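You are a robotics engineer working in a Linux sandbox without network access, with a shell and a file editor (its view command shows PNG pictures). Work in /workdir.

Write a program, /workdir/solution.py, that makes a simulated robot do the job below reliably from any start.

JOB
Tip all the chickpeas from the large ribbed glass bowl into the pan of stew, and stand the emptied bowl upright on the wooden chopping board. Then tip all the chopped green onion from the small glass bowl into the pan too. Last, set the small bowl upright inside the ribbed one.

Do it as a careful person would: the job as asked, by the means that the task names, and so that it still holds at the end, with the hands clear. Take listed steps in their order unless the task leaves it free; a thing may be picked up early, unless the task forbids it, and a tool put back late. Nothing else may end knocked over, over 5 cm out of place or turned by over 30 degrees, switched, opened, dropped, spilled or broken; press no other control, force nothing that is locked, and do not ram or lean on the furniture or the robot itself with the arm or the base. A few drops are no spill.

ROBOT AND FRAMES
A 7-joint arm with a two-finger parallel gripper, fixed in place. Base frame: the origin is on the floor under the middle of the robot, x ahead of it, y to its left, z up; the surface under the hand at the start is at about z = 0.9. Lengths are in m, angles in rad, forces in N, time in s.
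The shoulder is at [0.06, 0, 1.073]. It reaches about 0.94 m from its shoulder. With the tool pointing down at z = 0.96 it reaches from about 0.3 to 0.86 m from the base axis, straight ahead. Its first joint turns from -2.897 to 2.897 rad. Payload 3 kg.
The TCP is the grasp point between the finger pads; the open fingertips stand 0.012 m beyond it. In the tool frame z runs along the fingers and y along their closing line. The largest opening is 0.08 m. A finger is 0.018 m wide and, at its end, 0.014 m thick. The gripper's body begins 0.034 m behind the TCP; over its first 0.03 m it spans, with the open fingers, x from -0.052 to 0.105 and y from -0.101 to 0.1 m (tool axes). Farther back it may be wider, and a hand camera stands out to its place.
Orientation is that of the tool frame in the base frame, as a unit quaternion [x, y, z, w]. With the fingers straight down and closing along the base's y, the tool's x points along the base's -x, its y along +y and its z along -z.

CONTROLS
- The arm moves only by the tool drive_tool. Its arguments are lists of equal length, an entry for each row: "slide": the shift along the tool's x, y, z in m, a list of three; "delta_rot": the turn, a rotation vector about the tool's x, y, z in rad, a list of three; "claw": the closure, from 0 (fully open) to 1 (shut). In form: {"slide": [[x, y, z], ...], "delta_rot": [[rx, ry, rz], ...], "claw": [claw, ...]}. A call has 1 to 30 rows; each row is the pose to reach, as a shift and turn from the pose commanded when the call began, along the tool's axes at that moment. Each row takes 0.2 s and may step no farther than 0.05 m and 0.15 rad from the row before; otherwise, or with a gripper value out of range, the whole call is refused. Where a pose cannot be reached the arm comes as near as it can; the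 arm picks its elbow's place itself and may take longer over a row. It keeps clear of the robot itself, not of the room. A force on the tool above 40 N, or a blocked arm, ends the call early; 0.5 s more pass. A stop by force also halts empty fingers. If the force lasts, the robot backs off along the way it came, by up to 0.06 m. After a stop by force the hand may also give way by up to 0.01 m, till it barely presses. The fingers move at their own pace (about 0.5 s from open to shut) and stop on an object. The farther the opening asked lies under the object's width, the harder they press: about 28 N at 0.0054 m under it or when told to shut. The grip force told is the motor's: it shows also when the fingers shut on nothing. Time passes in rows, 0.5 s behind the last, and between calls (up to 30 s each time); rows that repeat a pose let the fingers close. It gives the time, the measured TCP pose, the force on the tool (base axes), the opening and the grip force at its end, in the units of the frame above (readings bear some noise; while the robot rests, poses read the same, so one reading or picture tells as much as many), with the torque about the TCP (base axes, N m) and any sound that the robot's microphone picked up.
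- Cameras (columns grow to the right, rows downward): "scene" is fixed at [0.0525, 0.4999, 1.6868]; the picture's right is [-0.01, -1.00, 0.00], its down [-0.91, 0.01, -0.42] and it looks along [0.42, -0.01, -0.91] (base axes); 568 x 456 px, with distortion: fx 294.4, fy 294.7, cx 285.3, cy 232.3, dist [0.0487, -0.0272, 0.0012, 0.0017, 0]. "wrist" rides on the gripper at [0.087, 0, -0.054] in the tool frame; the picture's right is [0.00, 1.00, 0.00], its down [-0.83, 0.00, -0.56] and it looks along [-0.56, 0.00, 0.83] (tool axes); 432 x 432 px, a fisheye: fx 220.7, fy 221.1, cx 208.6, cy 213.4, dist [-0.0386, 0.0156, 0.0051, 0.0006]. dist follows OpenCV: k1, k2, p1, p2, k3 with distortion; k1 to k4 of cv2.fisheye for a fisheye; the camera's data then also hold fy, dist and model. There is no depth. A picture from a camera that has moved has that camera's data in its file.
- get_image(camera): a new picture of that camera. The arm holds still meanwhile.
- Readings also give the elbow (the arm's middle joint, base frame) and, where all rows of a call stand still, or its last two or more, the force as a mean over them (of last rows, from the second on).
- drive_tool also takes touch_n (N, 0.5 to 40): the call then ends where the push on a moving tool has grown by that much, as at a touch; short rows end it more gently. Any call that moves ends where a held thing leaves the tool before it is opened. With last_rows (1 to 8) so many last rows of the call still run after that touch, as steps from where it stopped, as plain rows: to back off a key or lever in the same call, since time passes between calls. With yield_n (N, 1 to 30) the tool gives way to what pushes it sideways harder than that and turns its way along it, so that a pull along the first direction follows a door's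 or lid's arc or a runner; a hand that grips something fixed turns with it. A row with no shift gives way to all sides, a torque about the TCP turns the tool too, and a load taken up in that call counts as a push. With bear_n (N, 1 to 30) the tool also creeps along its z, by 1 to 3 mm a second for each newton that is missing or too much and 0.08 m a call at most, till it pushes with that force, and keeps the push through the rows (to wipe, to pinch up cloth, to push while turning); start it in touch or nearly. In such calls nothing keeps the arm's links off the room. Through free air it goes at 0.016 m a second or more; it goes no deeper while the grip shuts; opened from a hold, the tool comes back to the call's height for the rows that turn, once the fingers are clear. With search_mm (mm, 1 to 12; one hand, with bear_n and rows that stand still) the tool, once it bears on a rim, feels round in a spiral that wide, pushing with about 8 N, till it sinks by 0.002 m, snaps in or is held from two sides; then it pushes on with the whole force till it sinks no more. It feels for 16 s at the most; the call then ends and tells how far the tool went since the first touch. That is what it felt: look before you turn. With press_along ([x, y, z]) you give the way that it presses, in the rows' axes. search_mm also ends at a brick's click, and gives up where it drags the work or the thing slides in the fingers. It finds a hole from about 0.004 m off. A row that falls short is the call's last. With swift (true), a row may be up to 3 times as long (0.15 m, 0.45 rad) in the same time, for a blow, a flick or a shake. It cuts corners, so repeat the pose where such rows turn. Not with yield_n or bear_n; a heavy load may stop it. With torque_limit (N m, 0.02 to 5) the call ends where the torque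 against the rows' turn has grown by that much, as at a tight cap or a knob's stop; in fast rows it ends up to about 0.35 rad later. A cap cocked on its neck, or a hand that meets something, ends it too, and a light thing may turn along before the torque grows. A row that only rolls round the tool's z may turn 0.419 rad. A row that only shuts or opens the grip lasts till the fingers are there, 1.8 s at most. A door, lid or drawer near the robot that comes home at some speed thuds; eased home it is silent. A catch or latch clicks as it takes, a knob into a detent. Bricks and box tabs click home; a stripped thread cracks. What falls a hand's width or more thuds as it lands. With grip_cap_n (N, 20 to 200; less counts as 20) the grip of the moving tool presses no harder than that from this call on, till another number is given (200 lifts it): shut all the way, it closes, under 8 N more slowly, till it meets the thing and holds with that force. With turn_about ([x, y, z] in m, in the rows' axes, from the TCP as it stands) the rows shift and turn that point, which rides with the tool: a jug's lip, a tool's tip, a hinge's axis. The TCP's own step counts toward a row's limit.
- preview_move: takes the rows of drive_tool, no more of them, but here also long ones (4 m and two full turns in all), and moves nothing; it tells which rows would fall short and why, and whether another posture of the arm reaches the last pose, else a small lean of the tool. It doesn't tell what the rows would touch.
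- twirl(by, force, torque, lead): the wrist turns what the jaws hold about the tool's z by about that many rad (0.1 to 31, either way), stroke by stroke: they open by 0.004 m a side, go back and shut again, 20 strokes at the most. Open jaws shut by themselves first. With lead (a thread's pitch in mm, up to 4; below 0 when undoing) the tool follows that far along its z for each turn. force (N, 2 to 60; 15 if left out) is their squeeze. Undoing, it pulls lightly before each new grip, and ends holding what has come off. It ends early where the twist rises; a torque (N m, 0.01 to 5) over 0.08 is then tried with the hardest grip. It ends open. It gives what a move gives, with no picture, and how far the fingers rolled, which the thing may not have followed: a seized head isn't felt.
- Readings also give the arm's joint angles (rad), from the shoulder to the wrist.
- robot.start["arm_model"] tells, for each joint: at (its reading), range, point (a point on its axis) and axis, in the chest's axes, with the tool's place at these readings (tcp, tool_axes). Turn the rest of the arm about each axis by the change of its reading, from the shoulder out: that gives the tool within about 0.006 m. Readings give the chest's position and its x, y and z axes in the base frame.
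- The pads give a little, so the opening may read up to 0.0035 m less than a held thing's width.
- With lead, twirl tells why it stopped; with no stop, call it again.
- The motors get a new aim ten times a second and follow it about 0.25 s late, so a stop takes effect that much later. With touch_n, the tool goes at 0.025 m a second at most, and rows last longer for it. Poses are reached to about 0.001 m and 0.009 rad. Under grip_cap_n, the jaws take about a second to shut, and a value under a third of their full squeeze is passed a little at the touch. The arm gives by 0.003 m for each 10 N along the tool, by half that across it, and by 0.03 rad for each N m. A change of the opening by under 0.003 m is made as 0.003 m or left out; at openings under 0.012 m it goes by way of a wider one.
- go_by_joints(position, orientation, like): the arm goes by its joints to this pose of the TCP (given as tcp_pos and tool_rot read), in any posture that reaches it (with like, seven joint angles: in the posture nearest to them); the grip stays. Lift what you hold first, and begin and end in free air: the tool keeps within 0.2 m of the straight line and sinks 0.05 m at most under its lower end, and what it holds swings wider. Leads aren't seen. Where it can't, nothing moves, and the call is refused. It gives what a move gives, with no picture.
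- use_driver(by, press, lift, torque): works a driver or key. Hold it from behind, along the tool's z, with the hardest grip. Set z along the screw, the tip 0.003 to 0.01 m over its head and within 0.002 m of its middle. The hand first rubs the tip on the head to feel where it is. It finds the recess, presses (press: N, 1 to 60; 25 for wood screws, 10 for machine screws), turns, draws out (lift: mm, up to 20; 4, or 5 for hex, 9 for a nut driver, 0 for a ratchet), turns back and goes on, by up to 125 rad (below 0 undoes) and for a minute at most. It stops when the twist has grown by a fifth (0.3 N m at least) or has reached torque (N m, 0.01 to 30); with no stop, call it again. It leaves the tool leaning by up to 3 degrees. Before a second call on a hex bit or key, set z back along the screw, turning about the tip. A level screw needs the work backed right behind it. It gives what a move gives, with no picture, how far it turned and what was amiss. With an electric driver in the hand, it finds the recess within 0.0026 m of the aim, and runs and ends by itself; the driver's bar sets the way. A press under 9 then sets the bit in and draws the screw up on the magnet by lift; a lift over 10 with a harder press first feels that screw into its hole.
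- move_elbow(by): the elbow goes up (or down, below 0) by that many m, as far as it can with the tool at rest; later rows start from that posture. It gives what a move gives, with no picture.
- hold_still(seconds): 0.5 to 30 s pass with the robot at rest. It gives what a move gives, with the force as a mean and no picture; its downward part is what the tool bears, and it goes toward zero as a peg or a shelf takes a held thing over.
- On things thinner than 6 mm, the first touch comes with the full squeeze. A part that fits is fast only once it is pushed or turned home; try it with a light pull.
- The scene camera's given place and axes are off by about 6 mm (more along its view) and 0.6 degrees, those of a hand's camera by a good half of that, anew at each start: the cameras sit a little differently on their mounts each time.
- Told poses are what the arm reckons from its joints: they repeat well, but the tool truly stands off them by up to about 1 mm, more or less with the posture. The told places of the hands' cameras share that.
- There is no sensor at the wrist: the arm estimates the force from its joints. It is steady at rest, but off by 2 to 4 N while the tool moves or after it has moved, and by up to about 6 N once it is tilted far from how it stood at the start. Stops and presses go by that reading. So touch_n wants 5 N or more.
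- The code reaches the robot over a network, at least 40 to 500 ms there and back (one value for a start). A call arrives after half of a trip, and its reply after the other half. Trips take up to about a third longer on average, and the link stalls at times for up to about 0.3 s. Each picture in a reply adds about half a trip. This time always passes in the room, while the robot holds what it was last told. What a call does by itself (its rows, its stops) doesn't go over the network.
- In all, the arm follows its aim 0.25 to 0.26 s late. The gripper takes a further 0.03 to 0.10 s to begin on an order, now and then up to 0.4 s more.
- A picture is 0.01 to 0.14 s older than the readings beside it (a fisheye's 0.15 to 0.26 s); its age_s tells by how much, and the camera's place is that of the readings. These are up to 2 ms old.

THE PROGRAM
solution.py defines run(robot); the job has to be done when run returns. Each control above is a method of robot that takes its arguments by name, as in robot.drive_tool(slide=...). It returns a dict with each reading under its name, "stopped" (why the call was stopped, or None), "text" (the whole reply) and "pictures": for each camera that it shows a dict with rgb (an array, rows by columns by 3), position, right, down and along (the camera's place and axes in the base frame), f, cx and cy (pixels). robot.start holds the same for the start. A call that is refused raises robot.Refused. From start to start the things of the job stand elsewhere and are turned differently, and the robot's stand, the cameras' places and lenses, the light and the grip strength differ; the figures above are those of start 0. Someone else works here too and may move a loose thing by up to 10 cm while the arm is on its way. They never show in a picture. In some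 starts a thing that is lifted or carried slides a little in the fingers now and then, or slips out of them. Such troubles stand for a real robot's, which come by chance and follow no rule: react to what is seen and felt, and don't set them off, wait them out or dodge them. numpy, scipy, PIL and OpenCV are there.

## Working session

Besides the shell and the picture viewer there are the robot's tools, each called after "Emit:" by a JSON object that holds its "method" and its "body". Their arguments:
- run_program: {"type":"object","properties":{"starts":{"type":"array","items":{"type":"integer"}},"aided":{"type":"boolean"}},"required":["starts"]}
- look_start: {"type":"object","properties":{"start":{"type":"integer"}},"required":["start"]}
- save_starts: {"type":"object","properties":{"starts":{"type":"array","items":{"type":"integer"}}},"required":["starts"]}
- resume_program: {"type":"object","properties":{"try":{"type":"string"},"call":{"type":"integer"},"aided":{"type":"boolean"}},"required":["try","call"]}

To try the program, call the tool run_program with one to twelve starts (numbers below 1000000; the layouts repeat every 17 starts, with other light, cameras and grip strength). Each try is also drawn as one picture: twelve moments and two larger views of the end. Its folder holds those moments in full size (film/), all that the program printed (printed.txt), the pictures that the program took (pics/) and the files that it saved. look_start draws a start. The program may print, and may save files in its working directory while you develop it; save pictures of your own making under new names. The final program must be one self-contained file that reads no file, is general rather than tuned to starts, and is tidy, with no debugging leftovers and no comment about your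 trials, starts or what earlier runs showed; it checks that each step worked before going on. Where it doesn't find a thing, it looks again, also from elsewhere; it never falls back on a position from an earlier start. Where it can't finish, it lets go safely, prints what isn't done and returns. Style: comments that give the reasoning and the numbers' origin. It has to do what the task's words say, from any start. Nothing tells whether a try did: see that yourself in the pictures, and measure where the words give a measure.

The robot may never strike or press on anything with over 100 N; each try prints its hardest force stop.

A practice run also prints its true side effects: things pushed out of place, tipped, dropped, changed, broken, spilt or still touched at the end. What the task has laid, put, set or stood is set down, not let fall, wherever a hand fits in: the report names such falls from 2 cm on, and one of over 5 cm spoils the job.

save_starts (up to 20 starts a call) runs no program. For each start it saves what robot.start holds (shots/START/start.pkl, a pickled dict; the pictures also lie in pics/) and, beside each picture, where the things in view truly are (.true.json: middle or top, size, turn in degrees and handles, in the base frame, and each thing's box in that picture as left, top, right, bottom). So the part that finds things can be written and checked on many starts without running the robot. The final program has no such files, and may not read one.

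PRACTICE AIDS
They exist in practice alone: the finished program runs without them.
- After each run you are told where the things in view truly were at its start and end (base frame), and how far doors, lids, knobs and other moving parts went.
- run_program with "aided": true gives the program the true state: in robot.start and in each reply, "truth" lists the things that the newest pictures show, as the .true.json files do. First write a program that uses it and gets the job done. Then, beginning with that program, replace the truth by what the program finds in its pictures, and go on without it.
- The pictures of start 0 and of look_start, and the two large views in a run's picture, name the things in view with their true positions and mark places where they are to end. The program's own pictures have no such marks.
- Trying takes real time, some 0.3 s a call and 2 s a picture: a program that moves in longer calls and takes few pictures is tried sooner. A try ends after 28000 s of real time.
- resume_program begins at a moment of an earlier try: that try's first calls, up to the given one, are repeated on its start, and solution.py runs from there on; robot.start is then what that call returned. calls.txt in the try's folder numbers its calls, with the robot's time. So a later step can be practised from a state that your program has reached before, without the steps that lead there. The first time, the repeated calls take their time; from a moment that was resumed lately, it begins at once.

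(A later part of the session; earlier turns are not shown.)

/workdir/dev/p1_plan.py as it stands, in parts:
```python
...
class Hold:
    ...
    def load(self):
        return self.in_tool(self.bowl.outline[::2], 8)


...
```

```bash
cd /workdir; cat dev/p2_arm.py dev/p4_job.py
```

```text
# ---------------------------------------------------------------- moving

SURVEY_Z = 1.36      # over the tallest things by more than go_by_joints may sink
SURVEY_REACH = 0.42  # from here the hand camera spans the counter's whole depth


def claw_for(opening):
    return 1 - opening / 0.08


class Arm:
    """The robot's controls, with poses in the base frame."""

    def __init__(self, robot):
        self.robot, self.reading = robot, robot.start
        self.kinematics = Kinematics(robot.start)
        self.claw = 0.0

    @property
    def pose(self):
        return np.array(self.reading["tcp_pos"]), Rotation.from_quat(self.reading["tool_rot"]).as_matrix()

    @property
    def joints(self):
        return np.array(self.reading["joint angles"])

    def rows(self, path):
        p, R = self.pose
        turns = turn_vector(R.T @ path.R)
        for k in range(1, len(turns)):  # past half a turn, keep going the same way round
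            if turns[k] @ turns[k - 1] < -np.pi:
                turns[k] *= 1 - 2 * np.pi / np.linalg.norm(turns[k])
        return dict(slide=((path.p - p) @ R).tolist(), delta_rot=turns.tolist(), claw=[self.claw] * len(turns))

    def can_follow(self, path):
        return "would fall short" not in self.robot.preview_move(**self.rows(path))["text"]

    def paced(self, path, step, swing):
        """The path in rows of at most `step` m and `swing` rad, eased at both ends."""
        p, R = self.pose
        p, R = np.vstack([p, path.p]), np.concatenate([R[None], path.R])
        turns = turn_vector(transposed(R[:-1]) @ R[1:])
        lengths = np.maximum(np.linalg.norm(np.diff(p, axis=0), axis=1) / step, np.linalg.norm(turns, axis=1) / swing)
        marks = np.concatenate([[0], np.cumsum(lengths + 1e-6)])
        count = int(np.ceil(marks[-1])) + 2
        speeds = np.minimum(np.minimum(np.arange(count), np.arange(count)[::-1]) + 1, 3) / 3
        at = np.interp(np.cumsum(speeds) / speeds.sum() * marks[-1], marks, np.arange(len(marks)))
        k = np.minimum(at.astype(int), len(turns) - 1)
        part = (at - k)[:, None]
        return Path(p[k] + part * (p[k + 1] - p[k]), R[k] @ turn(part * turns[k]))

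    def command(self, control, **arguments):
        """Tells whether the call was answered.  One that was not may still have moved the arm."""
        try:
            self.reading = control(**arguments)
        except self.robot.Refused:
            self.wait()
            return False
        return True

    def go(self, path, step=0.035, swing=0.11, **options):
        """Drive along a path.  Tells whether the tool got to its end."""
        rows = self.paced(path, step, swing)
        for first in range(0, len(rows.p), 30):
            part = rows[first:first + 30]
            self.command(self.robot.drive_tool, **self.rows(part), **options)
            (p, R), (goal_p, goal_R) = self.pose, part.end
            if self.reading["stopped"] or np.linalg.norm(p - goal_p) > 0.008 or np.linalg.norm(turn_vector(R.T @ goal_R)) > 0.05:
                return False
        return True

    def go_straight(self, goal, *pace, **options):
        return self.go(straight(self.pose, goal), *pace, **options)

    def go_to_survey(self, azimuth):
        """Fingers down over the counter's near side, elbow up, joints mid-range.  Tells whether it got there."""
        below = SURVEY_Z - self.pose[0][2]
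        if below > 0.02:  # up first, as far as the posture allows
            self.go_straight(drawn_in(raised(self.pose, below), SURVEY_REACH))
        answered = self.command(self.robot.go_by_joints,
                                position=(SHOULDER_XY + SURVEY_REACH * heading(azimuth) + SURVEY_Z * UP).tolist(),
                                orientation=Rotation.from_matrix(about_z(azimuth) @ DOWN).as_quat().tolist(),
                                like=[azimuth, -0.25, 0.0, 1.6, 0.0, 1.8, 0.0])
        return answered and not self.reading["stopped"]

    def set_opening(self, opening):
        self.claw = claw_for(opening)
        for _ in range(3):
            if self.command(self.robot.drive_tool, slide=[[0, 0, 0]], delta_rot=[[0, 0, 0]], claw=[self.claw]):
                return

    def wait(self, seconds=0.5):
        self.reading = self.robot.hold_still(seconds=seconds)


# ---------------------------------------------------------------- the job

TRIES = 8              # of each step, with new grips and second pours counted in
SHUT_EMPTY = 0.0018    # either bowl's wall keeps the jaws 0.003 m or more apart
SHUT_ON_MORE = 0.009   # wider than either wall: food or leaves are pinched too
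SEARCH_REACH = 0.13    # a thing may be moved by 0.1 m
EASY_REACH = 0.82      # further from the shoulder, the hand has few ways to look into a bowl or nest one
NEST_TILT = np.radians(15)  # held level, the small bowl would bring the hand 13 mm into the ribbed rim


class Cook:
    """The steps of the job, and what has been seen of the room.  A step that meets trouble raises it,
    and is taken up again from what is then in the fingers and in view."""

    def __init__(self, robot):
        self.robot, self.arm = robot, Arm(robot)
        pictures = robot.start["pictures"]
        self.overviews = [View(pictures["scene"]), View(pictures["wrist"], tool_pose=self.arm.pose)]
        self.white, self.shift = None, np.zeros(3)
        self.surveyed = False
        self.board = self.herbs = self.pan = self.long_handle = self.loop_handle = None
        self.blocked = np.zeros(GRID_XY.shape[:2], bool)  # where a bowl would not go down
        self.guesses, self.places = {}, {}
        self.hold = None
        self.tipped = {RIBBED: None, SMALL: None}  # the view that followed each bowl's pour
        self.pours, self.new_grips = {RIBBED: 0, SMALL: 0}, {RIBBED: 0, SMALL: 0}

    # Looking

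    def look(self):
        """A picture from the hand at rest: it is up to 0.26 s older than the pose that comes with it."""
        self.arm.wait(0.5)
        self.check_fingers()
        picture = self.robot.get_image(camera="wrist")["pictures"]["wrist"]
        view = View(picture, self.white, self.arm.pose, self.arm.reading["opening"], self.shift)
        if self.hold:
            drift, match = seen_drift(view, self.hold)
            self.hold.in_sight = match > 0.35
            if self.hold.in_sight:
                self.hold.drift = drift
            view.covered = view.outline_of(self.hold.in_tool(self.hold.bowl.outline, 24))
        return view

    def search(self, glimpse, enough, what):
        """A view from high up that shows a thing well: from where it was glimpsed, else from all round."""
        hints = sorted((glimpse(view) for view in self.overviews[-4:]), key=lambda hint: -hint[1])
        hints = [azimuth_of(place) for place, quality in hints if quality > 0.1]
        round_about = [azimuth_of(self.arm.pose[0]), 0.0, 0.8, 1.6, -0.8, -1.6]
        tried = []
        while hints or round_about:
            azimuth = float(np.clip((hints or round_about).pop(0), -1.6, 1.6))  # beyond stands the camera pole
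            if any(abs(azimuth - other) < 0.15 for other in tried):
                continue
            tried.append(azimuth)
            if not self.arm.go_to_survey(azimuth):
                continue
            self.white = None
            view = self.look()
            self.white = view.white
            self.overviews.append(view)
            place, quality = glimpse(view)
            if quality > enough:
                return view, place
            if quality > 0.1:
                hints.insert(0, azimuth_of(place))
        raise Trouble(f"the {what} is not to be seen")

    def survey(self):
        view, self.pan = self.search(glimpse_pan, 0.7, "pan")
        direction = handle_direction(view, self.pan)
        view, _ = self.search(glimpse_board, 0.8, "chopping board")
        self.board = board_cells(view)
        self.herbs = ndimage.binary_closing(view.shows(level_grid(0.94), HERBS), np.ones((3, 3))) & self.board
        if direction is None:  # then it may point anywhere but over the board, where it would have shown
            self.long_handle = disc(self.pan, 0.40) & ~self.board & ~disc(self.pan, PAN_RADIUS)
        else:
            self.long_handle = np.any([disc(self.pan + out * heading(direction), 0.025) for out in np.arange(0.15, 0.38, 0.01)], 0)
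        self.loop_handle = disc(self.pan, 0.22) if direction is None else disc(self.pan - 0.17 * heading(direction), 0.05)
        for bowl in (RIBBED, SMALL):
            self.guesses[bowl] = bowl_guesses(view, bowl, self.board)
            self.places.setdefault(bowl, self.guesses[bowl][0])
        self.surveyed = True

    def room(self, *ignored):
        top = np.full(GRID_XY.shape[:2], COUNTER_Z + 0.01, np.float32)
        top[self.board] = BOARD_Z + 0.005
        top[self.herbs] = HERBS_Z
        top[self.loop_handle] = PAN_RIM_Z + 0.01
        top[disc(self.pan, PAN_RADIUS)] = PAN_RIM_Z
        top[self.long_handle] = HANDLE_Z
        for bowl, place in self.places.items():
            if bowl not in ignored and not (self.hold and self.hold.bowl is bowl):
                top[disc(place, bowl.radius)] = place[2]
        top[disc((0, 0), 0.2)] = 0.8  # the robot's own stand
        return Room(top, self.board | disc(self.pan, 0.19))

    def sight(self, bowl, guess, turned_from=None):
        """A view from straight above the bowl's rim with its ring, or None if no rim is near the guess.
        From there a rim scores about 0.8, and 0.45 or more from the side."""
        for _ in range(3):
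            self.move(plan_look(self.arm, self.room(), guess, self.hold and self.hold.load, turned_from))
            view = self.look()
            ring = find_ring(view, guess, *bowl.ring, SEARCH_REACH)
            if distance(ring.centre, guess) < 0.03 and ring.score > 0.55:
                return view, ring
            if ring.score < 0.4:
                return None
            guess = ring.centre
        return None

    def locate(self, bowl):
        for guess in [self.places[bowl]] + self.guesses[bowl]:
            sighting = self.sight(bowl, guess)
            if sighting:
                self.places[bowl] = sighting[1].centre
                return sighting
        raise Trouble(f"the {bowl.name} is not to be seen upright on the board")

    def measure(self, bowl):
        """The rim's centre to about 2 mm.  The camera's mount may be off by 10 mm; a second view with
        the tool turned shows that error from the other side."""
        first = self.locate(bowl)
        second = self.sight(bowl, first[1].centre, turned_from=first[0].tool_pose[1])
        if not second or distance(first[1].centre, second[1].centre) > 0.03:
            raise Trouble(f"the {bowl.name} does not stay in one place")
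        error, self.places[bowl] = mount_error([first, second])
        self.shift = self.shift + error
        return self.places[bowl]

    # Holding

    def move(self, path, *pace, **options):
        arrived = self.arm.go(path, *pace, **options)
        self.check_fingers()
        if not arrived:
            raise Trouble(f"the arm did not arrive ({self.arm.reading['stopped'] or 'it fell short'})")

    def check_fingers(self):
        if self.hold and self.arm.reading["opening"] < SHUT_EMPTY:
            bowl, self.hold = self.hold.bowl, None
            raise Trouble(f"the {bowl.name} slipped out of the fingers")

    def take(self, bowl):
        centre = self.measure(bowl)
        hold, grasp = plan_grasp(self.arm, self.room(bowl), bowl, centre, self.pan)
        self.arm.claw = claw_for(bowl.gap)
        self.move(sweep(self.arm.pose, backed_off(grasp, STAND_OFF)))
        # The fingers clear the wall by 10 mm a side, so the bowl must still be where it was measured.
        offset, match = seen_offset(self.look(), bowl, centre)
        if match < 0.38 or offset > 0.009:
            raise Trouble(f"the {bowl.name} has been moved")
        if not self.arm.go_straight(grasp, 0.005, touch_n=8):
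            self.arm.go_straight(backed_off(self.arm.pose, STAND_OFF))
            raise Trouble(f"something is in the fingers' way at the {bowl.name}")
        self.arm.set_opening(0)
        hold.first_opening = self.arm.reading["opening"]
        drift, match = seen_drift(self.look(), hold)
        if not SHUT_EMPTY < self.arm.reading["opening"] < SHUT_ON_MORE or match < 0.3 or abs(drift[2]) > 0.011:
            self.release(bowl)
            raise Trouble(f"the fingers missed the {bowl.name}'s wall")
        hold.first_drift = hold.drift = drift
        self.hold = hold
        lift = lift_off(hold, self.arm.pose)
        self.move(lift[:4], 0.004, 0.05)  # gently, while one wall takes up the whole weight
        self.move(lift[4:], 0.012)

    def release(self, bowl):
        self.hold = None
        self.arm.set_opening(bowl.gap)
        self.arm.go_straight(backed_off(self.arm.pose, 0.12))

    def insist_on_firm_hold(self):
        """A full bowl that has slid or sagged could fall on the way or in the pour: grip it anew.
        The slide is seen to about 2 mm; 10 degrees of sag mean that the jaws are giving way."""
        hold, bowl = self.hold, self.hold.bowl
        firm = hold.in_sight and hold.slide < 0.0065 and hold.sag(self.arm.reading["opening"]) < np.radians(10)
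        if not firm and self.new_grips[bowl] < 3:
            self.new_grips[bowl] += 1
            self.put_down()
            raise Trouble(f"the {bowl.name} slides in the fingers")

    def lower(self, pose):
        """Down till the bowl bears on something.  Tells whether that is at the height expected, or no
        further above it than the bowl can have slid and sagged in the fingers."""
        self.arm.go_straight(raised(pose, 0.012), 0.005, touch_n=5)
        for touch in (5, 9):  # the force estimate drifts by up to 4 N, so an early light touch may be false
            if self.arm.pose[0][2] > pose[0][2] + 0.006:
                self.arm.go_straight(raised(pose, -0.008), 0.0015, touch_n=touch)
        self.check_fingers()
        return self.arm.pose[0][2] < pose[0][2] + 0.45 * self.hold.bowl.radius

    def put_down(self):
        """Stand the bowl on the board: where it came from, or as near as there is room all round."""
        bowl = self.hold.bowl
        other = SMALL if bowl is RIBBED else RIBBED
        herbs = self.herbs & ~disc(self.places[bowl], bowl.radius + CELL)
        bare = self.board & ~herbs & ~self.blocked & ~disc(self.places[other], other.radius + 0.03)
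        free = GRID_XY[ndimage.distance_transform_edt(bare) * CELL > bowl.radius]
        if not len(free):
            raise Trouble("there is no room on the board")
        too_far = np.maximum(distance(free, SHOULDER_XY[:2]) - EASY_REACH, 0)
        spot = at_height(free[np.argmin(distance(free, self.places[bowl][:2]) + 2 * too_far)], BOARD_Z)
        carry, rim_centre, attitude = plan_set_down(self.arm, self.room(), self.hold, spot, about_z(SIDES), ON_BOARD)
        self.move(carry, 0.025, 0.08)
        self.places[bowl] = rim_centre
        if not self.lower(self.hold.rolled(self.hold.tool_pose(rim_centre, attitude), ON_BOARD)):
            self.blocked |= disc(spot, 0.02)
            raise Trouble(f"something lies under the {bowl.name}")
        self.arm.go_straight(self.hold.rolled(self.arm.pose, -ON_BOARD), 0.003, 0.04, touch_n=12)
        self.release(bowl)

    # The steps

    def pour(self, bowl):
        if not self.hold:
            self.take(bowl)
        self.look()
        self.insist_on_firm_hold()
        carry, tipping = plan_pour(self.arm, self.room(), self.hold, self.pan)
        self.move(carry, 0.025, 0.08)
        pan, share = find_stew(self.look())
        self.insist_on_firm_hold()
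        if share < 0.12 or distance(pan, self.pan) > 0.03:  # this view places the pan to 15 mm
            self.put_down()
            raise Trouble("the pan has been moved")
        # Nothing leaves either bowl under 45 degrees; from there on slowly, so that it drops and doesn't fly.
        whole = self.arm.go(tipping[1:5], 0.02, 0.07) and self.arm.go(tipping[5:], 0.01, 0.035)
        self.arm.wait(1.0)
        self.check_fingers()
        reached = np.argmin(np.linalg.norm(turn_vector(self.arm.pose[1].T @ tipping.R), axis=1))
        self.move(tipping[reached::-1])
        if not whole:
            raise Trouble(f"the {bowl.name} could not be tipped all the way")
        self.pours[bowl] += 1
        self.tipped[bowl] = self.look()

    def insist_on_empty(self, bowl, food_left):
        if food_left and self.pours[bowl] < 3:
            self.tipped[bowl] = None
            raise Trouble(f"food is left in the {bowl.name}")
        if food_left:
            print(f"Not done: something stays in the {bowl.name}, however it is tipped.")

    def empty_ribbed_bowl(self):
        if not self.tipped[RIBBED]:
            self.pour(RIBBED)
        if self.hold:
            self.put_down()
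        view, ring = self.locate(RIBBED)
        self.insist_on_empty(RIBBED, chickpeas_left(view, ring.centre))

    def nest(self):
        # Tilted towards the bowl, the hand stays over the ribbed rim.  The foot's far edge lands first,
        # 20 mm from the middle, and the foot then settles within 5 mm of it.
        attitudes = about_z(SIDES) @ turn([0, -NEST_TILT, 0])
        for _ in range(3):
            outer = self.places[RIBBED]
            feet = at_height(outer, NEST_Z) - 0.02 * heading(SIDES) + SMALL.outline[-1][0] * attitudes[..., 0]
            carry, rim_centre, attitude = plan_set_down(self.arm, self.room(RIBBED), self.hold, feet, attitudes, leaning=0)
            self.move(carry, 0.025, 0.08)
            view = self.look()
            ring = find_ring(view, outer, *RIBBED.ring, SEARCH_REACH)
            if ring.score > 0.5 and distance(ring.centre, outer) < 0.006:
                break
            self.places[RIBBED] = ring.centre if ring.score > 0.5 else self.locate(RIBBED)[1].centre
        else:
            raise Trouble("the ribbed bowl does not stay in one place")
        self.insist_on_empty(SMALL, onion_left(self.hold, self.tipped[SMALL], view))
        if not self.lower(self.hold.tool_pose(rim_centre, attitude)):
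            raise Trouble("the small bowl does not go down into the ribbed one")
        # There is little room between the two walls, and the rim sinks off the fingers as they rise.
        self.hold = None
        self.arm.set_opening(0.013)
        self.move(straight(self.arm.pose, raised(self.arm.pose, 0.025)), 0.005)
        self.move(straight(self.arm.pose, raised(self.arm.pose, LIFT - 0.025)))

    def nested(self):
        """Whether the small rim shows as a level ring, at the right height, in the middle of the ribbed one."""
        view, outer = self.locate(RIBBED)
        inner = find_ring(view, at_height(outer.centre, NEST_Z + SMALL.height), *SMALL.ring, 0.02)
        return inner.score > 0.5

    def empty_and_nest_small_bowl(self):
        if not self.tipped[SMALL]:
            self.pour(SMALL)
        if not self.hold:
            if self.nested():
                return
            self.take(SMALL)
        self.nest()
        if not self.nested():
            raise Trouble("the small bowl is not upright in the ribbed one")

    def back_away(self):
        """Up to carrying height, with the bowl if one is held."""
        if self.hold and self.arm.reading["opening"] < SHUT_EMPTY:
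            self.hold = None
        lowest = self.hold.bowl_pose(*self.arm.pose)[0][2] - self.hold.bowl.height if self.hold else self.arm.pose[0][2] - 0.05
        if lowest < CARRY_Z - 0.01:
            self.arm.go_straight(raised(self.arm.pose, CARRY_Z - lowest), 0.015)
        if not self.hold:
            self.arm.set_opening(0.08)

    def attempt(self, step):
        for tries_left in reversed(range(TRIES)):
            try:
                if not self.surveyed:
                    self.survey()
                return step()
            except (Trouble, self.robot.Refused) as trouble:
                if not tries_left:
                    raise
                print(f"Trying again: {trouble}.")
                self.back_away()
                self.surveyed = bool(self.hold)  # with a free hand, look the room over anew

    def give_up(self):
        """Stand a held bowl on the board.  If even that fails, it is safer kept than dropped."""
        for _ in range(3):
            try:
                self.back_away()
                if self.hold:
                    self.put_down()
            except (Trouble, self.robot.Refused):
                continue
            return


def run(robot):
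    cook = Cook(robot)
    steps = [(cook.empty_ribbed_bowl, "tipping the chickpeas into the pan and standing their bowl on the board"),
             (cook.empty_and_nest_small_bowl, "tipping the onion into the pan and setting its bowl in the ribbed one")]
    for done, (step, _) in enumerate(steps):
        try:
            cook.attempt(step)
        except (Trouble, robot.Refused) as trouble:
            cook.give_up()
            print(f"Not done, as {trouble}: " + "; ".join(name for _, name in steps[done:]) + ".")
            break
    if not cook.hold:
        cook.arm.go_to_survey(float(np.clip(azimuth_of(cook.arm.pose[0]), -1.6, 1.6)))
```

```bash
cd /workdir; cat dev/p3_see.py
```

```text
# ---------------------------------------------------------------- seeing

class View:
    """One picture with its camera.  For the hand camera it also knows what the hand hides, and takes
    `shift`, the error of the camera's given place in the tool's frame."""

    def __init__(self, picture, white=None, tool_pose=None, opening=0.08, shift=np.zeros(3)):
        self.lens, self.tool_pose, self.opening = picture, tool_pose, opening
        self.axes = np.array([picture["right"], picture["down"], picture["along"]])
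        self.position = np.array(picture["position"]) + (0 if tool_pose is None else tool_pose[1] @ shift)
        self.log = np.log(picture["rgb"].astype(np.float32) + 8)  # the offset tames the grain in the dark
        self.covered = np.zeros(self.log.shape[:2], np.uint8)
        self.white = self.counter_colour() if white is None else white

    def counter_colour(self):
        """The brightest third or so of what lies round the robot is the white counter."""
        log, seen = self.sample(level_grid(COUNTER_Z))
        log = log[seen & disc((0, 0), 1.1) & (log.max(-1) < np.log(258))]
        if not len(log):
            return self.log.mean((0, 1))
        return np.median(log[log.min(-1) >= np.percentile(log.min(-1), 70)], 0)

    def pixels(self, points):
        """Columns and rows of base-frame points, and whether they can be seen."""
        lens, k = self.lens, self.lens["dist"]
        x, y, z = np.moveaxis((points - self.position) @ self.axes.T, -1, 0)
        off_axis = np.arctan2(np.hypot(x, y), z)
        if lens.get("model") == "fisheye":
            t2 = off_axis ** 2
            scale = off_axis * (1 + t2 * (k[0] + t2 * (k[1] + t2 * (k[2] + t2 * k[3])))) / (np.hypot(x, y) + 1e-9)
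            u, v, seen = x * scale, y * scale, off_axis < 1.02  # the picture's circle ends soon after
        else:
            x, y = x / np.maximum(z, 1e-3), y / np.maximum(z, 1e-3)
            r2 = np.minimum(x * x + y * y, 4)
            scale = 1 + r2 * (k[0] + r2 * (k[1] + r2 * k[4]))
            u = x * scale + 2 * k[2] * x * y + k[3] * (r2 + 2 * x * x)
            v = y * scale + 2 * k[3] * x * y + k[2] * (r2 + 2 * y * y)
            seen = off_axis < 0.9
        u, v = lens["f"] * u + lens["cx"], lens.get("fy", lens["f"]) * v + lens["cy"]
        rows, columns = self.log.shape[:2]
        seen &= (u > 1) & (u < columns - 2) & (v > 1) & (v < rows - 2)
        if self.tool_pose is not None:
            seen &= ~self.behind_hand(points)
        return u.astype(np.float32), v.astype(np.float32), seen

    def behind_hand(self, points):
        p, R = self.tool_pose
        eye, ray = (self.position - p) @ R, (points - self.position) @ R
        body = -ray[..., 0] * 0.020 > ray[..., 2] * 0.045
        # Where the line of sight meets the fingers' near faces; they widen towards the body.
        part = (0.009 - eye[0]) / np.minimum(ray[..., 0], -1e-6)
        y, z = np.abs(eye[1] + part * ray[..., 1]) - self.opening / 2, eye[2] + part * ray[..., 2]
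        return body | ((part < 1) & (z < 0.017) & (y > -0.007) & (y < 0.021 + np.maximum(-z, 0)))

    def outline_of(self, tool_points):
        """The part of the picture that these points of the tool's frame span."""
        p, R = self.tool_pose
        u, v, _ = self.pixels(p + tool_points @ R.T)
        hull = cv2.convexHull(np.column_stack([u, v]).astype(np.int32))
        return cv2.fillConvexPoly(np.zeros_like(self.covered), hull, 1)

    def sample(self, points):
        """Log colours at a two-dimensional array of points, and which of them are seen."""
        u, v, seen = self.pixels(points)
        seen &= cv2.remap(self.covered, u, v, cv2.INTER_NEAREST) == 0
        return cv2.remap(self.log, u, v, cv2.INTER_LINEAR), seen

    def matches(self, log, colour):
        log = log - self.white
        (red_low, red_high), (yellow_low, yellow_high) = colour
        red, yellow = log[..., 0] - log[..., 1], log[..., 1] - log[..., 2]
        return (red > red_low) & (red < red_high) & (yellow > yellow_low) & (yellow < yellow_high)

    def shows(self, points, colour):
        log, seen = self.sample(points)
        return seen & self.matches(log, colour)


def level_grid(z):
    return np.dstack([GRID_XY, np.full(GRID_XY.shape[:2], z)])


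def level_square(centre, half, cell):
    steps = np.arange(-round(half / cell), round(half / cell) + 1) * cell
    return centre + np.stack(np.broadcast_arrays(steps[:, None], steps[None, :], 0.0), -1)


def correlated(image, kernel):
    return cv2.filter2D(image.astype(np.float32), -1, kernel.astype(np.float32), borderType=cv2.BORDER_CONSTANT)


def disc_mean(image, radius):
    kernel = cv2.getStructuringElement(cv2.MORPH_ELLIPSE, (2 * radius + 1,) * 2)
    return correlated(image, kernel / kernel.sum())


def peak(scores):
    return np.unravel_index(np.argmax(scores), scores.shape)


def edge_field(log):
    """Edge directions as complex numbers at twice their angle, so that light-to-dark counts like
    dark-to-light: glass shows either.  The length nears 1 from a contrast of 3 % a cell on."""
    slope = ndimage.gaussian_filter(log, (1, 1, 0), (1, 0, 0)) + 1j * ndimage.gaussian_filter(log, (1, 1, 0), (0, 1, 0))
    direction, strength = (ndimage.gaussian_filter(x.mean(-1), 1) for x in (slope ** 2, np.abs(slope) ** 2))
    return direction / (strength + 0.03 ** 2)


@dataclass
class Ring:
    centre: np.ndarray
    scale: float  # apparent size over true size
    score: float  # 1 if edges follow all of it; wood grain and herbs reach about 0.35


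RING_SCALES = np.linspace(0.92, 1.08, 11)  # the camera's height is uncertain by up to 15 mm in 200


def ring_scores(view, points, radius, width):
    """For each scale and each point of a level square, how well edges follow a ring round it."""
    cell = points[1, 0, 0] - points[0, 0, 0]
    log, seen = view.sample(points)
    seen = ndimage.binary_erosion(seen, iterations=3)
    field, scores = edge_field(log) * seen, []
    half = int((RING_SCALES[-1] * radius + 3 * width) / cell)
    offset = cell * np.add.outer(np.arange(-half, half + 1), 1j * np.arange(-half, half + 1))
    for scale in RING_SCALES:
        band = np.exp(-0.5 * ((np.abs(offset) - scale * radius) / width) ** 2)
        band /= band.sum()
        kernel = band * np.exp(2j * np.angle(offset))
        total = correlated(field.real, kernel.real) + correlated(field.imag, kernel.imag)
        scores.append(total / np.maximum(correlated(seen, band), 0.7))  # up to 30 % may be hidden at no cost
    return np.stack(scores)


def find_ring(view, guess, radius, width, reach, cell=0.001):
    """The best ring within `reach` of the guess, at the guess's height."""
    points = level_square(guess, reach + 1.15 * radius, cell)
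    scores = ring_scores(view, points, radius, width) * (distance(points, guess) <= reach)
    near_best = distance(points, points[peak(scores.max(0))]) < 8 * cell
    weights = np.maximum(scores - 0.9 * scores.max(), 0) * near_best + 1e-15
    weights /= weights.sum()
    return Ring(np.tensordot(weights.sum(0), points, 2), float(weights.sum((1, 2)) @ RING_SCALES), float(scores.max()))


def mount_error(sightings):
    """The hand camera's remaining shift and the rim's true centre, from views of one rim with the
    tool turned between them.  Each ring's apparent size gives its distance from the camera."""
    rows, values = [0.1 * np.eye(3, 5)], [np.zeros(3)]  # a light pull to zero for what the views leave open
    for view, ring in sightings:
        rows.append(np.hstack([-view.tool_pose[1], np.eye(3, 2)]))
        values.append(view.position + (ring.centre - view.position) / ring.scale - ring.centre[2] * UP)
    solution = np.linalg.lstsq(np.vstack(rows), np.concatenate(values), rcond=None)[0]
    return solution[:3], at_height(solution[3:], sightings[0][1].centre[2])


def board_cells(view):
    """The hull of the largest patch of wood."""
    labels, count = ndimage.label(ndimage.binary_opening(view.shows(level_grid(BOARD_Z), WOOD), np.ones((3, 3))))
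    hull = np.zeros(labels.shape, np.uint8)
    if count:
        patch = labels == 1 + np.argmax(np.bincount(labels.ravel())[1:])
        cv2.fillConvexPoly(hull, cv2.convexHull(cv2.findNonZero(patch.astype(np.uint8))), 1)
    return hull > 0


def glimpse_board(view):
    """The middle of the board's seen part, and that part's share of the whole."""
    cells = board_cells(view)
    return (at_height(GRID_XY[cells].mean(0), BOARD_Z), cells.sum() * CELL ** 2 / np.prod(BOARD_SIZE)) if cells.any() else (None, 0)


def find_stew(view):
    """The pan's middle by the disc that the stew fills, and the share of that disc which shows it."""
    log, seen = view.sample(level_grid(STEW_Z))
    stew = seen & view.matches(log, STEW)
    out = distance(level_square(np.zeros(3), 0.2, CELL), 0)
    inside = out <= STEW_RADIUS
    # Stew round the disc speaks strongly against it; a gap in it (gloss, chickpeas) only a little.
    score = correlated(stew, inside - 3.0 * (~inside & (out < 0.2))) - 0.3 * correlated(seen & ~stew, inside)
    return at_height(GRID_XY[peak(score)], PAN_RIM_Z), score.max() / inside.sum()


def glimpse_pan(view):
    """The pan's middle and how well its rim shows; under 0.5, only how much stew was seen."""
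    centre, share = find_stew(view)
    rim = find_ring(view, centre, PAN_RADIUS - 0.002, 0.002, 0.07, cell=0.002)
    return (rim.centre, rim.score) if share > 0.2 and rim.score > 0.5 else (centre, share / 2)


def handle_direction(view, pan):
    """Where a brown bar that differs from both its sides runs out from the pan, or None."""
    angles, out = np.radians(np.arange(0, 360, 2)), np.arange(0.19, 0.30, 0.005)[:, None]
    line = pan + out * heading(angles)[:, None] + (0.1 * out - 0.004) * UP  # the handle rises by 1 in 10
    middle, left, right = (view.sample(line + side * heading(angles + np.pi / 2)[:, None])[0] for side in (0, 0.024, -0.024))
    contrast = np.minimum(np.abs(middle - left).mean(-1), np.abs(middle - right).mean(-1))
    bar = view.shows(line, HANDLE) & (middle[..., 1] < view.white[1] - 0.35) & (contrast > 0.2)
    share = ndimage.uniform_filter1d(bar.mean(1), 3, mode="wrap")
    return angles[np.argmax(share)] if share.max() > 0.4 else None


def bowl_guesses(view, bowl, board):
    """Places that cover the board, the likeliest first: by the rim's ring and the food's colour."""
    cell = 0.002
    points = level_square(at_height(GRID_XY[board].mean(0), BOARD_Z + bowl.height), 0.5, cell)
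    food = disc_mean(view.shows(points - bowl.food_depth * UP, bowl.food), round(0.5 * bowl.radius / cell))
    score = 2 * ring_scores(view, points, bowl.ring[0], cell).max(0) + food
    left = cell_values(ndimage.binary_erosion(board, iterations=3), points)
    guesses = []
    while left.any():
        guesses.append(points[left][np.argmax(score[left])])
        left &= distance(points, guesses[-1]) > 0.14
    return guesses


CIRCLE_POINTS = 48


def circle_matches(view, candidates):
    """For a slanting view: how well each candidate's circles lie on edges, 1 at best."""
    u, v, seen = view.pixels(candidates.reshape(len(candidates), -1, CIRCLE_POINTS, 3))
    along = np.roll(v + 1j * u, -1, -1) - np.roll(v + 1j * u, 1, -1)
    edges = ndimage.map_coordinates(edge_field(view.log), [v, u], order=1)
    return (-(edges * np.exp(-2j * np.angle(along))).real * seen).sum((1, 2)) / np.maximum(seen.sum((1, 2)), 1)


def seen_offset(view, bowl, rim_centre):
    """How far from this place a standing bowl shows, up to 0.02 m, and how well it matches."""
    offsets = level_square(np.zeros(3), 0.02, 0.002).reshape(-1, 1, 3)
    match = circle_matches(view, rim_centre + rings(bowl.lines, CIRCLE_POINTS) + offsets)
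    return np.linalg.norm(offsets[np.argmax(match)]), match.max()


def seen_drift(view, hold):
    """The held bowl's drift and how well it matches.  Slide and turn look much alike from the hand,
    so a turn that the jaws don't tell of has to earn its place: 5 degrees cost 0.1 of the match."""
    expected = np.array([hold.first_drift[0] - hold.hand * hold.sag(view.opening), *hold.drift[1:]])
    changes = np.column_stack(combinations(np.radians(np.arange(-7, 8)), np.radians(np.arange(-8, 9, 2)),
                                           np.arange(-12, 24) / 1000))
    p, R = view.tool_pose
    match = circle_matches(view, p + hold.drifted(rings(hold.bowl.lines, CIRCLE_POINTS), expected + changes) @ R.T)
    best = np.argmax(match - 0.1 * ((changes[:, :2] / np.radians(5)) ** 2).sum(1))
    return expected + changes[best], match[best]


def chickpeas_left(view, rim_centre):
    points = level_square(at_height(rim_centre, NEST_Z + 0.008), 0.04, 0.001)
    found = ndimage.binary_opening(view.shows(points, CHICKPEAS), np.ones((5, 5)))
    return found.sum() > 60


def onion_left(hold, *views):
    floor = hold.in_tool(hold.bowl.outline[2:], 24)
    found = np.all([view.matches(view.log, ONION) & (view.outline_of(floor) > 0) for view in views], 0)
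    return ndimage.binary_opening(found, np.ones((4, 4))).sum() > 60
```

```bash
cd /workdir; cp -r dev dev_bak_3; ls runs | tail -12; ls runs/043_start48; ls shots | wc -l; python - <<'E'
import json,glob,collections
d=collections.defaultdict(list)
for f in sorted(glob.glob('shots/*/pics/*scene.true.json')+glob.glob('shots/*/*scene.true.json')):
    j=json.load(open(f))
    items=j if isinstance(j,list) else j.get('things',j)
    if f.endswith('.json') and not d: print(json.dumps(j)[:900])
    for t in (items if isinstance(items,list) else []):
        d[t.get('name')].append(t)
for k,v in d.items():
    zs=[ (t.get('middle') or t.get('top'))[2] for t in v if (t.get('middle') or t.get('top'))]
    print(k,len(v), min(zs) if zs else None, max(zs) if zs else None, v[0].get('size'))
E
```

```text
042_start39
042_start45
042_start46
042_start47
043_start48
043_start49
043_start50
043_start51
043_start52
043_start53
043_start54
043_start55
calls.txt
film
film.png
img004.pkl
img007.pkl
img011.pkl
img015.pkl
img019.pkl
img023.pkl
img027.pkl
img031.pkl
img038.pkl
img049.pkl
img053.pkl
img058.pkl
img062.pkl
img066.pkl
img070.pkl
img084.pkl
img087.pkl
img091.pkl
img096.pkl
img100.pkl
img104.pkl
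img108.pkl
img113.pkl
img120.pkl
img124.pkl
img133.pkl
log.pkl
pics
printed.txt
solution.py
37
{"time_s": 0.0, "things": [{"name": "ribbed glass bowl", "centre": [0.494, 0.118, 0.963], "size": [0.159, 0.157, 0.081], "yaw": -112.0, "tilt": 0, "foot_top_z": [0.922, 1.003], "box": [392, 167, 454, 221]}, {"name": "saute pan", "centre": [0.378, 0.724, 0.966], "size": [0.582, 0.296, 0.123], "yaw": 34.0, "tilt": 0, "foot_top_z": [0.904, 1.027], "handles": [[0.523, 0.82, 1.005]], "box": [143, 155, 273, 341]}, {"name": "bamboo chopping board", "centre": [0.68, 0.265, 0.911], "size": [0.751, 0.457, 0.022], "yaw": -122.0, "tilt": 0, "foot_top_z": [0.9, 0.922], "box": [228, 77, 494, 275]}, {"name": "small glass bowl", "centre": [0.692, 0.367, 0.946], "size": [0.105, 0.103, 0.047], "yaw": -122.0, "tilt": 0, "foot_top_z": [0.922, 0.969], "box": [307, 132, 341, 162]}, {"name": "chickpea bowl", "top": [0.494, 0.118, 0.928], "size": [0.061, 0.061], "yaw": -112.0}]}
ribbed glass bowl 37 None None [0.159, 0.157, 0.081]
saute pan 37 None None [0.582, 0.296, 0.123]
bamboo chopping board 37 None None [0.751, 0.457, 0.022]
small glass bowl 37 None None [0.105, 0.103, 0.047]
chickpea bowl 32 0.928 0.928 [0.061, 0.061]
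phone 12 None None [0.158, 0.076, 0.01]
hob power key 8 None None None
rear zone key 9 None None None
pepper mill head 9 None None None
front zone key 8 None None None
minus key 8 None None None
plus key 6 None None None
silk flower bunch 1 None None [0.086, 0.233, 0.283]
balsamic vinegar bottle stopper 4 None None [0.031, 0.035, 0.082]
olive oil bottle stopper 4 None None [0.031, 0.035, 0.082]
pepper mill 4 None None [0.074, 0.074, 0.251]
lid 4 None None [0.044, 0.044, 0.016]
slotted wooden spatula 3 None None [0.303, 0.066, 0.015]
salt jar 2 None None [0.052, 0.052, 0.091]
teaspoon 1 None None [0.122, 0.024, 0.009]
```

View /workdir/runs/043_start48/film.png

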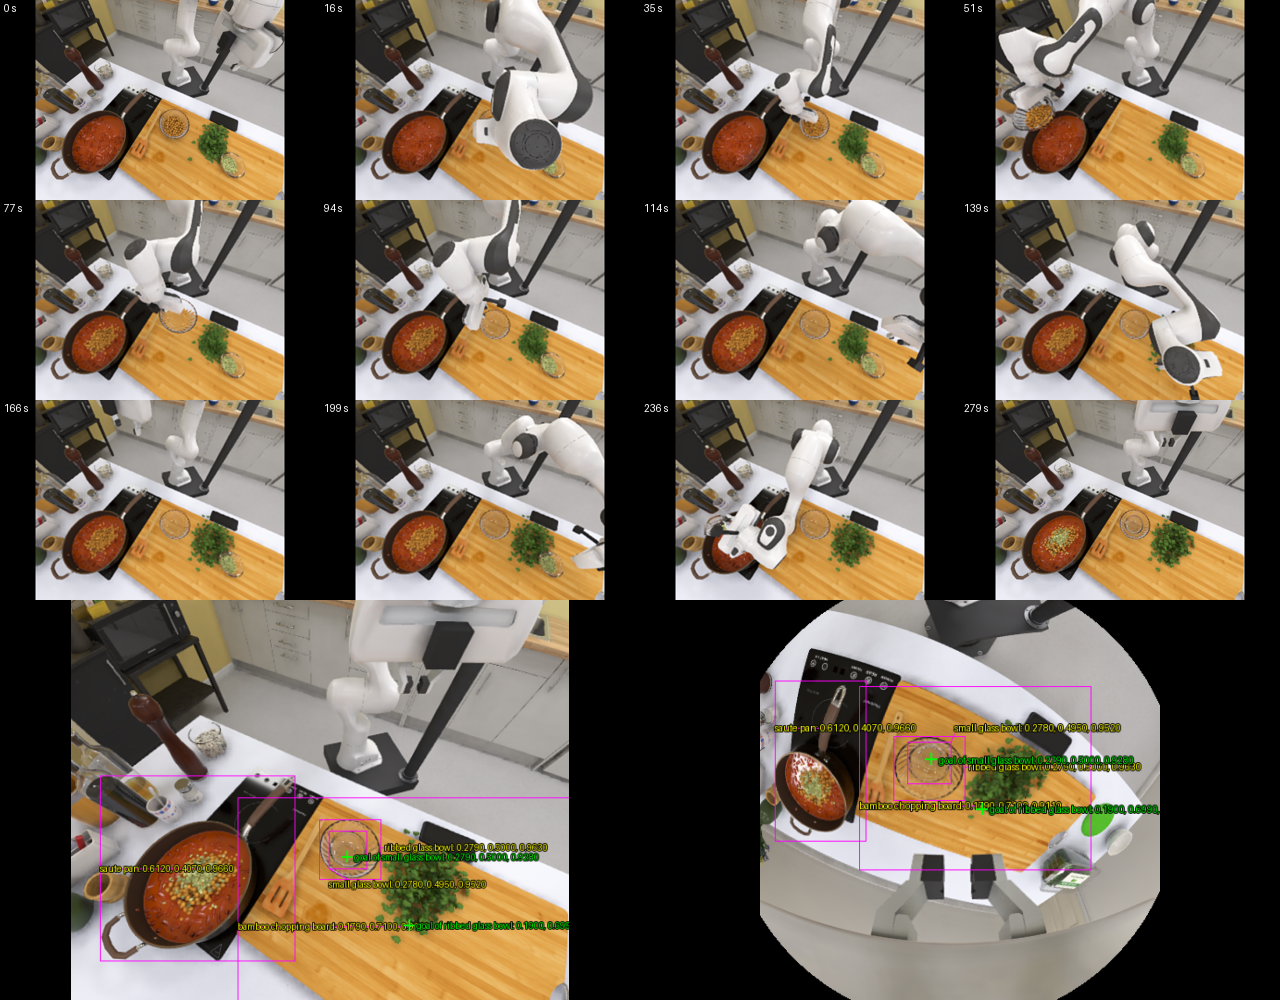

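```bash
cd /workdir; ls runs/043_start48/film; cat runs/043_start48/printed.txt; python - <<'E'
from PIL import Image
import glob
fs=sorted(glob.glob('runs/043_start48/film/*'))
ims=[Image.open(f) for f in fs]
print([i.size for i in ims])
sel=[6,7,8,9]
w,h=ims[0].size
out=Image.new('RGB',(1400,1120))
for n,k in enumerate(sel):
    out.paste(ims[k].crop((int(w*.45),int(h*.45),w,h)).resize((700,560),Image.LANCZOS),((n%2)*700,(n//2)*560))
out.save('/tmp/h48.png')
E
```

```text
00_0s.png
01_16s.png
02_35s.png
03_51s.png
04_77s.png
05_94s.png
06_114s.png
07_139s.png
08_166s.png
09_199s.png
10_236s.png
11_279s.png
  # stew share 0.59 [0.68 0.45]
  # 67 128.2 SLID small  [-0.  1.  5.] tilt 20 z 0.974 open 0.0039
  # 68 131.2 SLID small  [-0.  0.  6.] tilt 20 z 1.073 open 0.0035
Trying again: the small bowl slides in the fingers.
  # stew share 0.27 [0.68 0.45]
  # 122 252.0 SLID small  [-0.  1.  5.] tilt 15 z 1.085 open 0.0035
[(640, 400), (640, 400), (640, 400), (640, 400), (640, 400), (640, 400), (640, 400), (640, 400), (640, 400), (640, 400), (640, 400), (640, 400)]
```

View /tmp/h48.png

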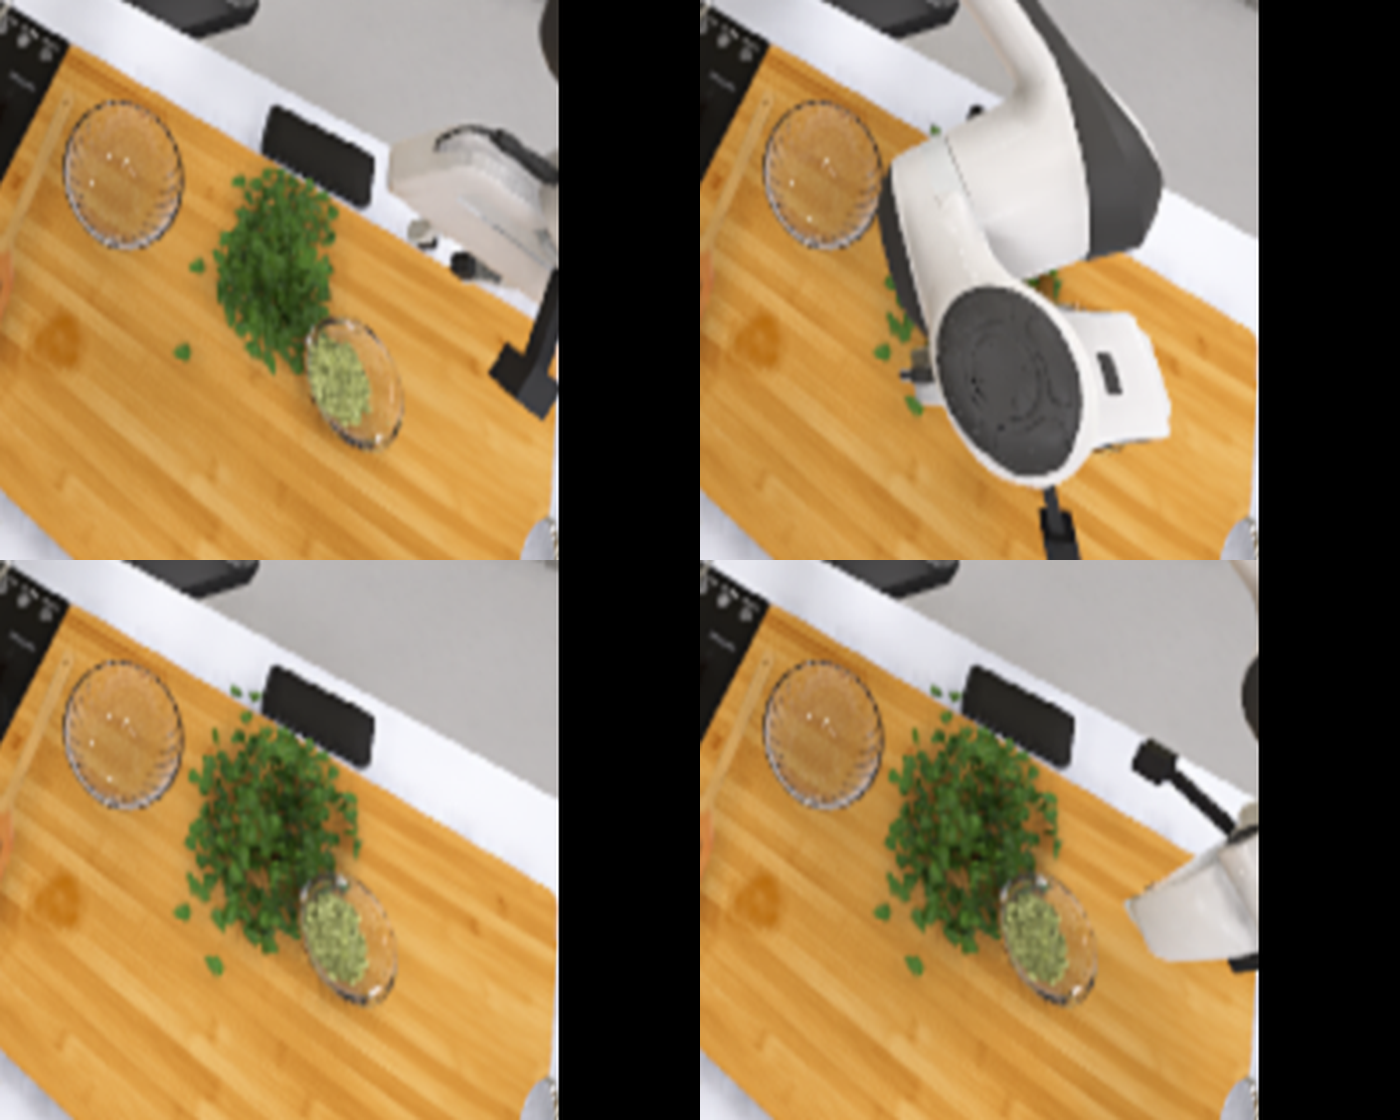

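```bash
cd /workdir; sed -n 58,90p runs/043_start48/calls.txt | cut -c1-160; cat dev/ms.py; cat dev/spy.py; cat dev/lib.py; python dev/ms.py /tmp/m48.png 3 1.1 runs/043_start48/img0{53,58,62,66,70,84}.pkl
```

```text
58 112.0 s get_image
59 113.8 s preview_move
60 116.3 s drive_tool
61 117.5 s hold_still
62 117.7 s get_image
63 122.6 s drive_tool
64 123.7 s drive_tool
65 124.8 s hold_still
66 125.0 s get_image
67 128.2 s drive_tool
68 131.2 s drive_tool
69 132.3 s hold_still
70 132.5 s get_image
71 133.0 s preview_move
72 134.7 s drive_tool
73 138.9 s drive_tool
74 145.6 s drive_tool
75 149.1 s drive_tool
76 151.2 s drive_tool
77 152.3 s drive_tool
78 154.2 s drive_tool
79 155.7 s drive_tool
80 157.0 s drive_tool
81 161.0 s drive_tool
82 166.5 s go_by_joints
83 167.7 s hold_still
84 167.9 s get_image
85 170.3 s go_by_joints
86 171.6 s hold_still
87 171.8 s get_image
88 173.2 s preview_move
89 177.5 s drive_tool
90 178.7 s hold_still
import sys,glob; sys.path.insert(0,'dev')
from mont import *
# usage: ms.py out cols scale files(pkl)
ims=[]
for f in sys.argv[4:]:
    d=pickle.load(open(f,'rb')); p=d['pictures']; im=list(p.values())[0]['rgb'].copy()
    cv2.putText(im,f.split('/')[-1][:-4],(5,425),0,.6,(255,255,0),2); ims.append(im)
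mont(ims,int(sys.argv[2]),sys.argv[1],float(sys.argv[3]))

import pickle as _pk
class Spy:
    """Development only: logs every call, and what truly moves."""
    def __init__(s,robot):
        s.r=robot; s.start=robot.start; s.Refused=robot.Refused; s.n=0; s.pos={}; s.inhand=None; s.last=robot.start; s.log=[]
        s.see(robot.start,'start')
    def see(s,r,name):
        if 'tcp_pos' in r: s.last=r
        l=s.last; p=np.array(l['tcp_pos']); R=Rotation.from_quat(l['tool_rot']).as_matrix()
        s.log.append((s.n,name,{k:v for k,v in r.items() if k!='pictures'}))
        for k in r:
            if 'sound' in k or 'heard' in k or 'out of reach' in k: print('  #',s.n,l['time_s'],k[:12],r[k],l['joint angles'] if 'reach' in k else '')
        if name=='preview_move' and 'would fall' in r['text']: print('  #',s.n,'PREVIEW',r['text'].split('(',1)[1][:70])
        if r.get('stopped') and 'as much as was asked' not in r['stopped']: print('  #',s.n,'STOP',r['stopped'][:150])
        if r.get('pictures') and name!='start':
            d=dict(r); d['reading']={k:v for k,v in l.items() if k!='pictures'}; _pk.dump(d,open(f'img{s.n:03d}.pkl','wb'))
        held=l['finger_force']>10 and l['opening']>.001
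        for x in r.get('truth',[]):
            if 'centre' not in x or 'moves' in x: continue
            c=np.array(x['centre']); nm=x['name']; loc=(c-p)@R
            if 'glass bowl' in nm and held and (np.linalg.norm(loc)<.1 or s.inhand and s.inhand[0]==nm) and not (s.inhand and s.inhand[0]!=nm):
                if s.inhand is None or np.linalg.norm(loc-s.inhand[1])>.0045:
                    if s.inhand: print('  #',s.n,l['time_s'],'SLID',nm[:6],np.round((loc-s.inhand[1])*1e3),'tilt',x['tilt'],'z',c[2],'open',l['opening'])
                    s.inhand=(nm,loc)
                s.pos.pop(nm,None); continue
            if nm in s.pos and np.linalg.norm(c-s.pos[nm])>.011:
                print('  #',s.n,l['time_s'],'MOVED',nm,np.round(c-s.pos[nm],3),'tilt',x.get('tilt'),'tcp dist %.2f'%np.linalg.norm(c-p))
                s.pos[nm]=c
            s.pos.setdefault(nm,c)
        if not held or l['opening']<.001: s.inhand=None
    def __getattr__(s,name):
        def f(**k):
            s.n+=1; r=getattr(s.r,name)(**k); s.see(r,name); return r
        return f
_sd=seen_drift
def seen_drift(view,hold):
    d,m=_sd(view,hold)
    if not hold.drift.any() and (abs(d[2])>.006 or m<.45): print('  # first drift',hold.bowl.name,np.round([*np.degrees(d[:2]),d[2]*1e3]),'%.2f'%m)
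    return d,m
_fs=find_stew
def find_stew(view):
    c,sh=_fs(view)
    if view.covered.any():
        t=[x for x in _spy[0].log[-1][2].get('truth',[]) if x['name']=='saute pan']
        print('  # stew share %.2f'%sh,np.round(c[:2],3))
    return c,sh
_pg=plan_grasp
def plan_grasp(*a):
    h,g=_pg(*a)
    if h.lean_back<h.bowl.lean_back: print('  # level carry',h.bowl.name)
    return h,g
_spy=[None]
_run=run
def run(robot):
    spy=_spy[0]=Spy(robot)
    try: _run(spy)
    finally: _pk.dump(spy.log,open('log.pkl','wb'))
import sys,pickle,json,time,glob,os
sys.path.insert(0,'dev')
for f in ('p0_head','p1_plan','p2_arm','p3_see','truthworld'): exec(open(f'dev/{f}.py').read())
from mont import mont
np.set_printoptions(precision=2,suppress=True,linewidth=170)
CC=np.array([[0,1,0],[-.83,0,-.56],[-.56,0,.83]]); CC=CC/np.linalg.norm(CC,axis=1)[:,None]
def tool_of(c):
    R=np.array([c['right'],c['down'],c['along']]).T@CC
    return np.array(c['position'])-R@CAMERA_IN_TOOL,R
def pose_of(r): return np.array(r['tcp_pos']),Rotation.from_quat(r['tool_rot']).as_matrix()
def view_of(d,cam='wrist',opening=.08,white=None,**k):
    c=d['pictures'][cam]; r=d.get('reading',d)
    if cam=='scene': return View(c)
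    return View(c,white,pose_of(r) if 'tcp_pos' in r else tool_of(c),r.get('opening',opening),**k)
def L(f): return pickle.load(open(f,'rb'))
def truth0(s): return world(sum([json.load(open(f'shots/{s}/pics/000_{c}.true.json'))['things'] for c in ('scene','wrist')],[]))
def shots():
    for s in sorted(int(x) for x in os.listdir('shots')): yield s,L(f'shots/{s}/start.pkl'),truth0(s)
def snaps(pat):
    for dd in sorted(glob.glob('runs/007*')+glob.glob('runs/011*')):
        s=int(dd.split('start')[1]); W0=truth0(s)
        for f in sorted(glob.glob(dd+'/snap*'+pat+'.pkl')):
            d=L(f); yield s,f,d,world(d['truth'],W0)
def hues(log): return log[..., 0] - log[..., 1], log[..., 1] - log[..., 2]
```

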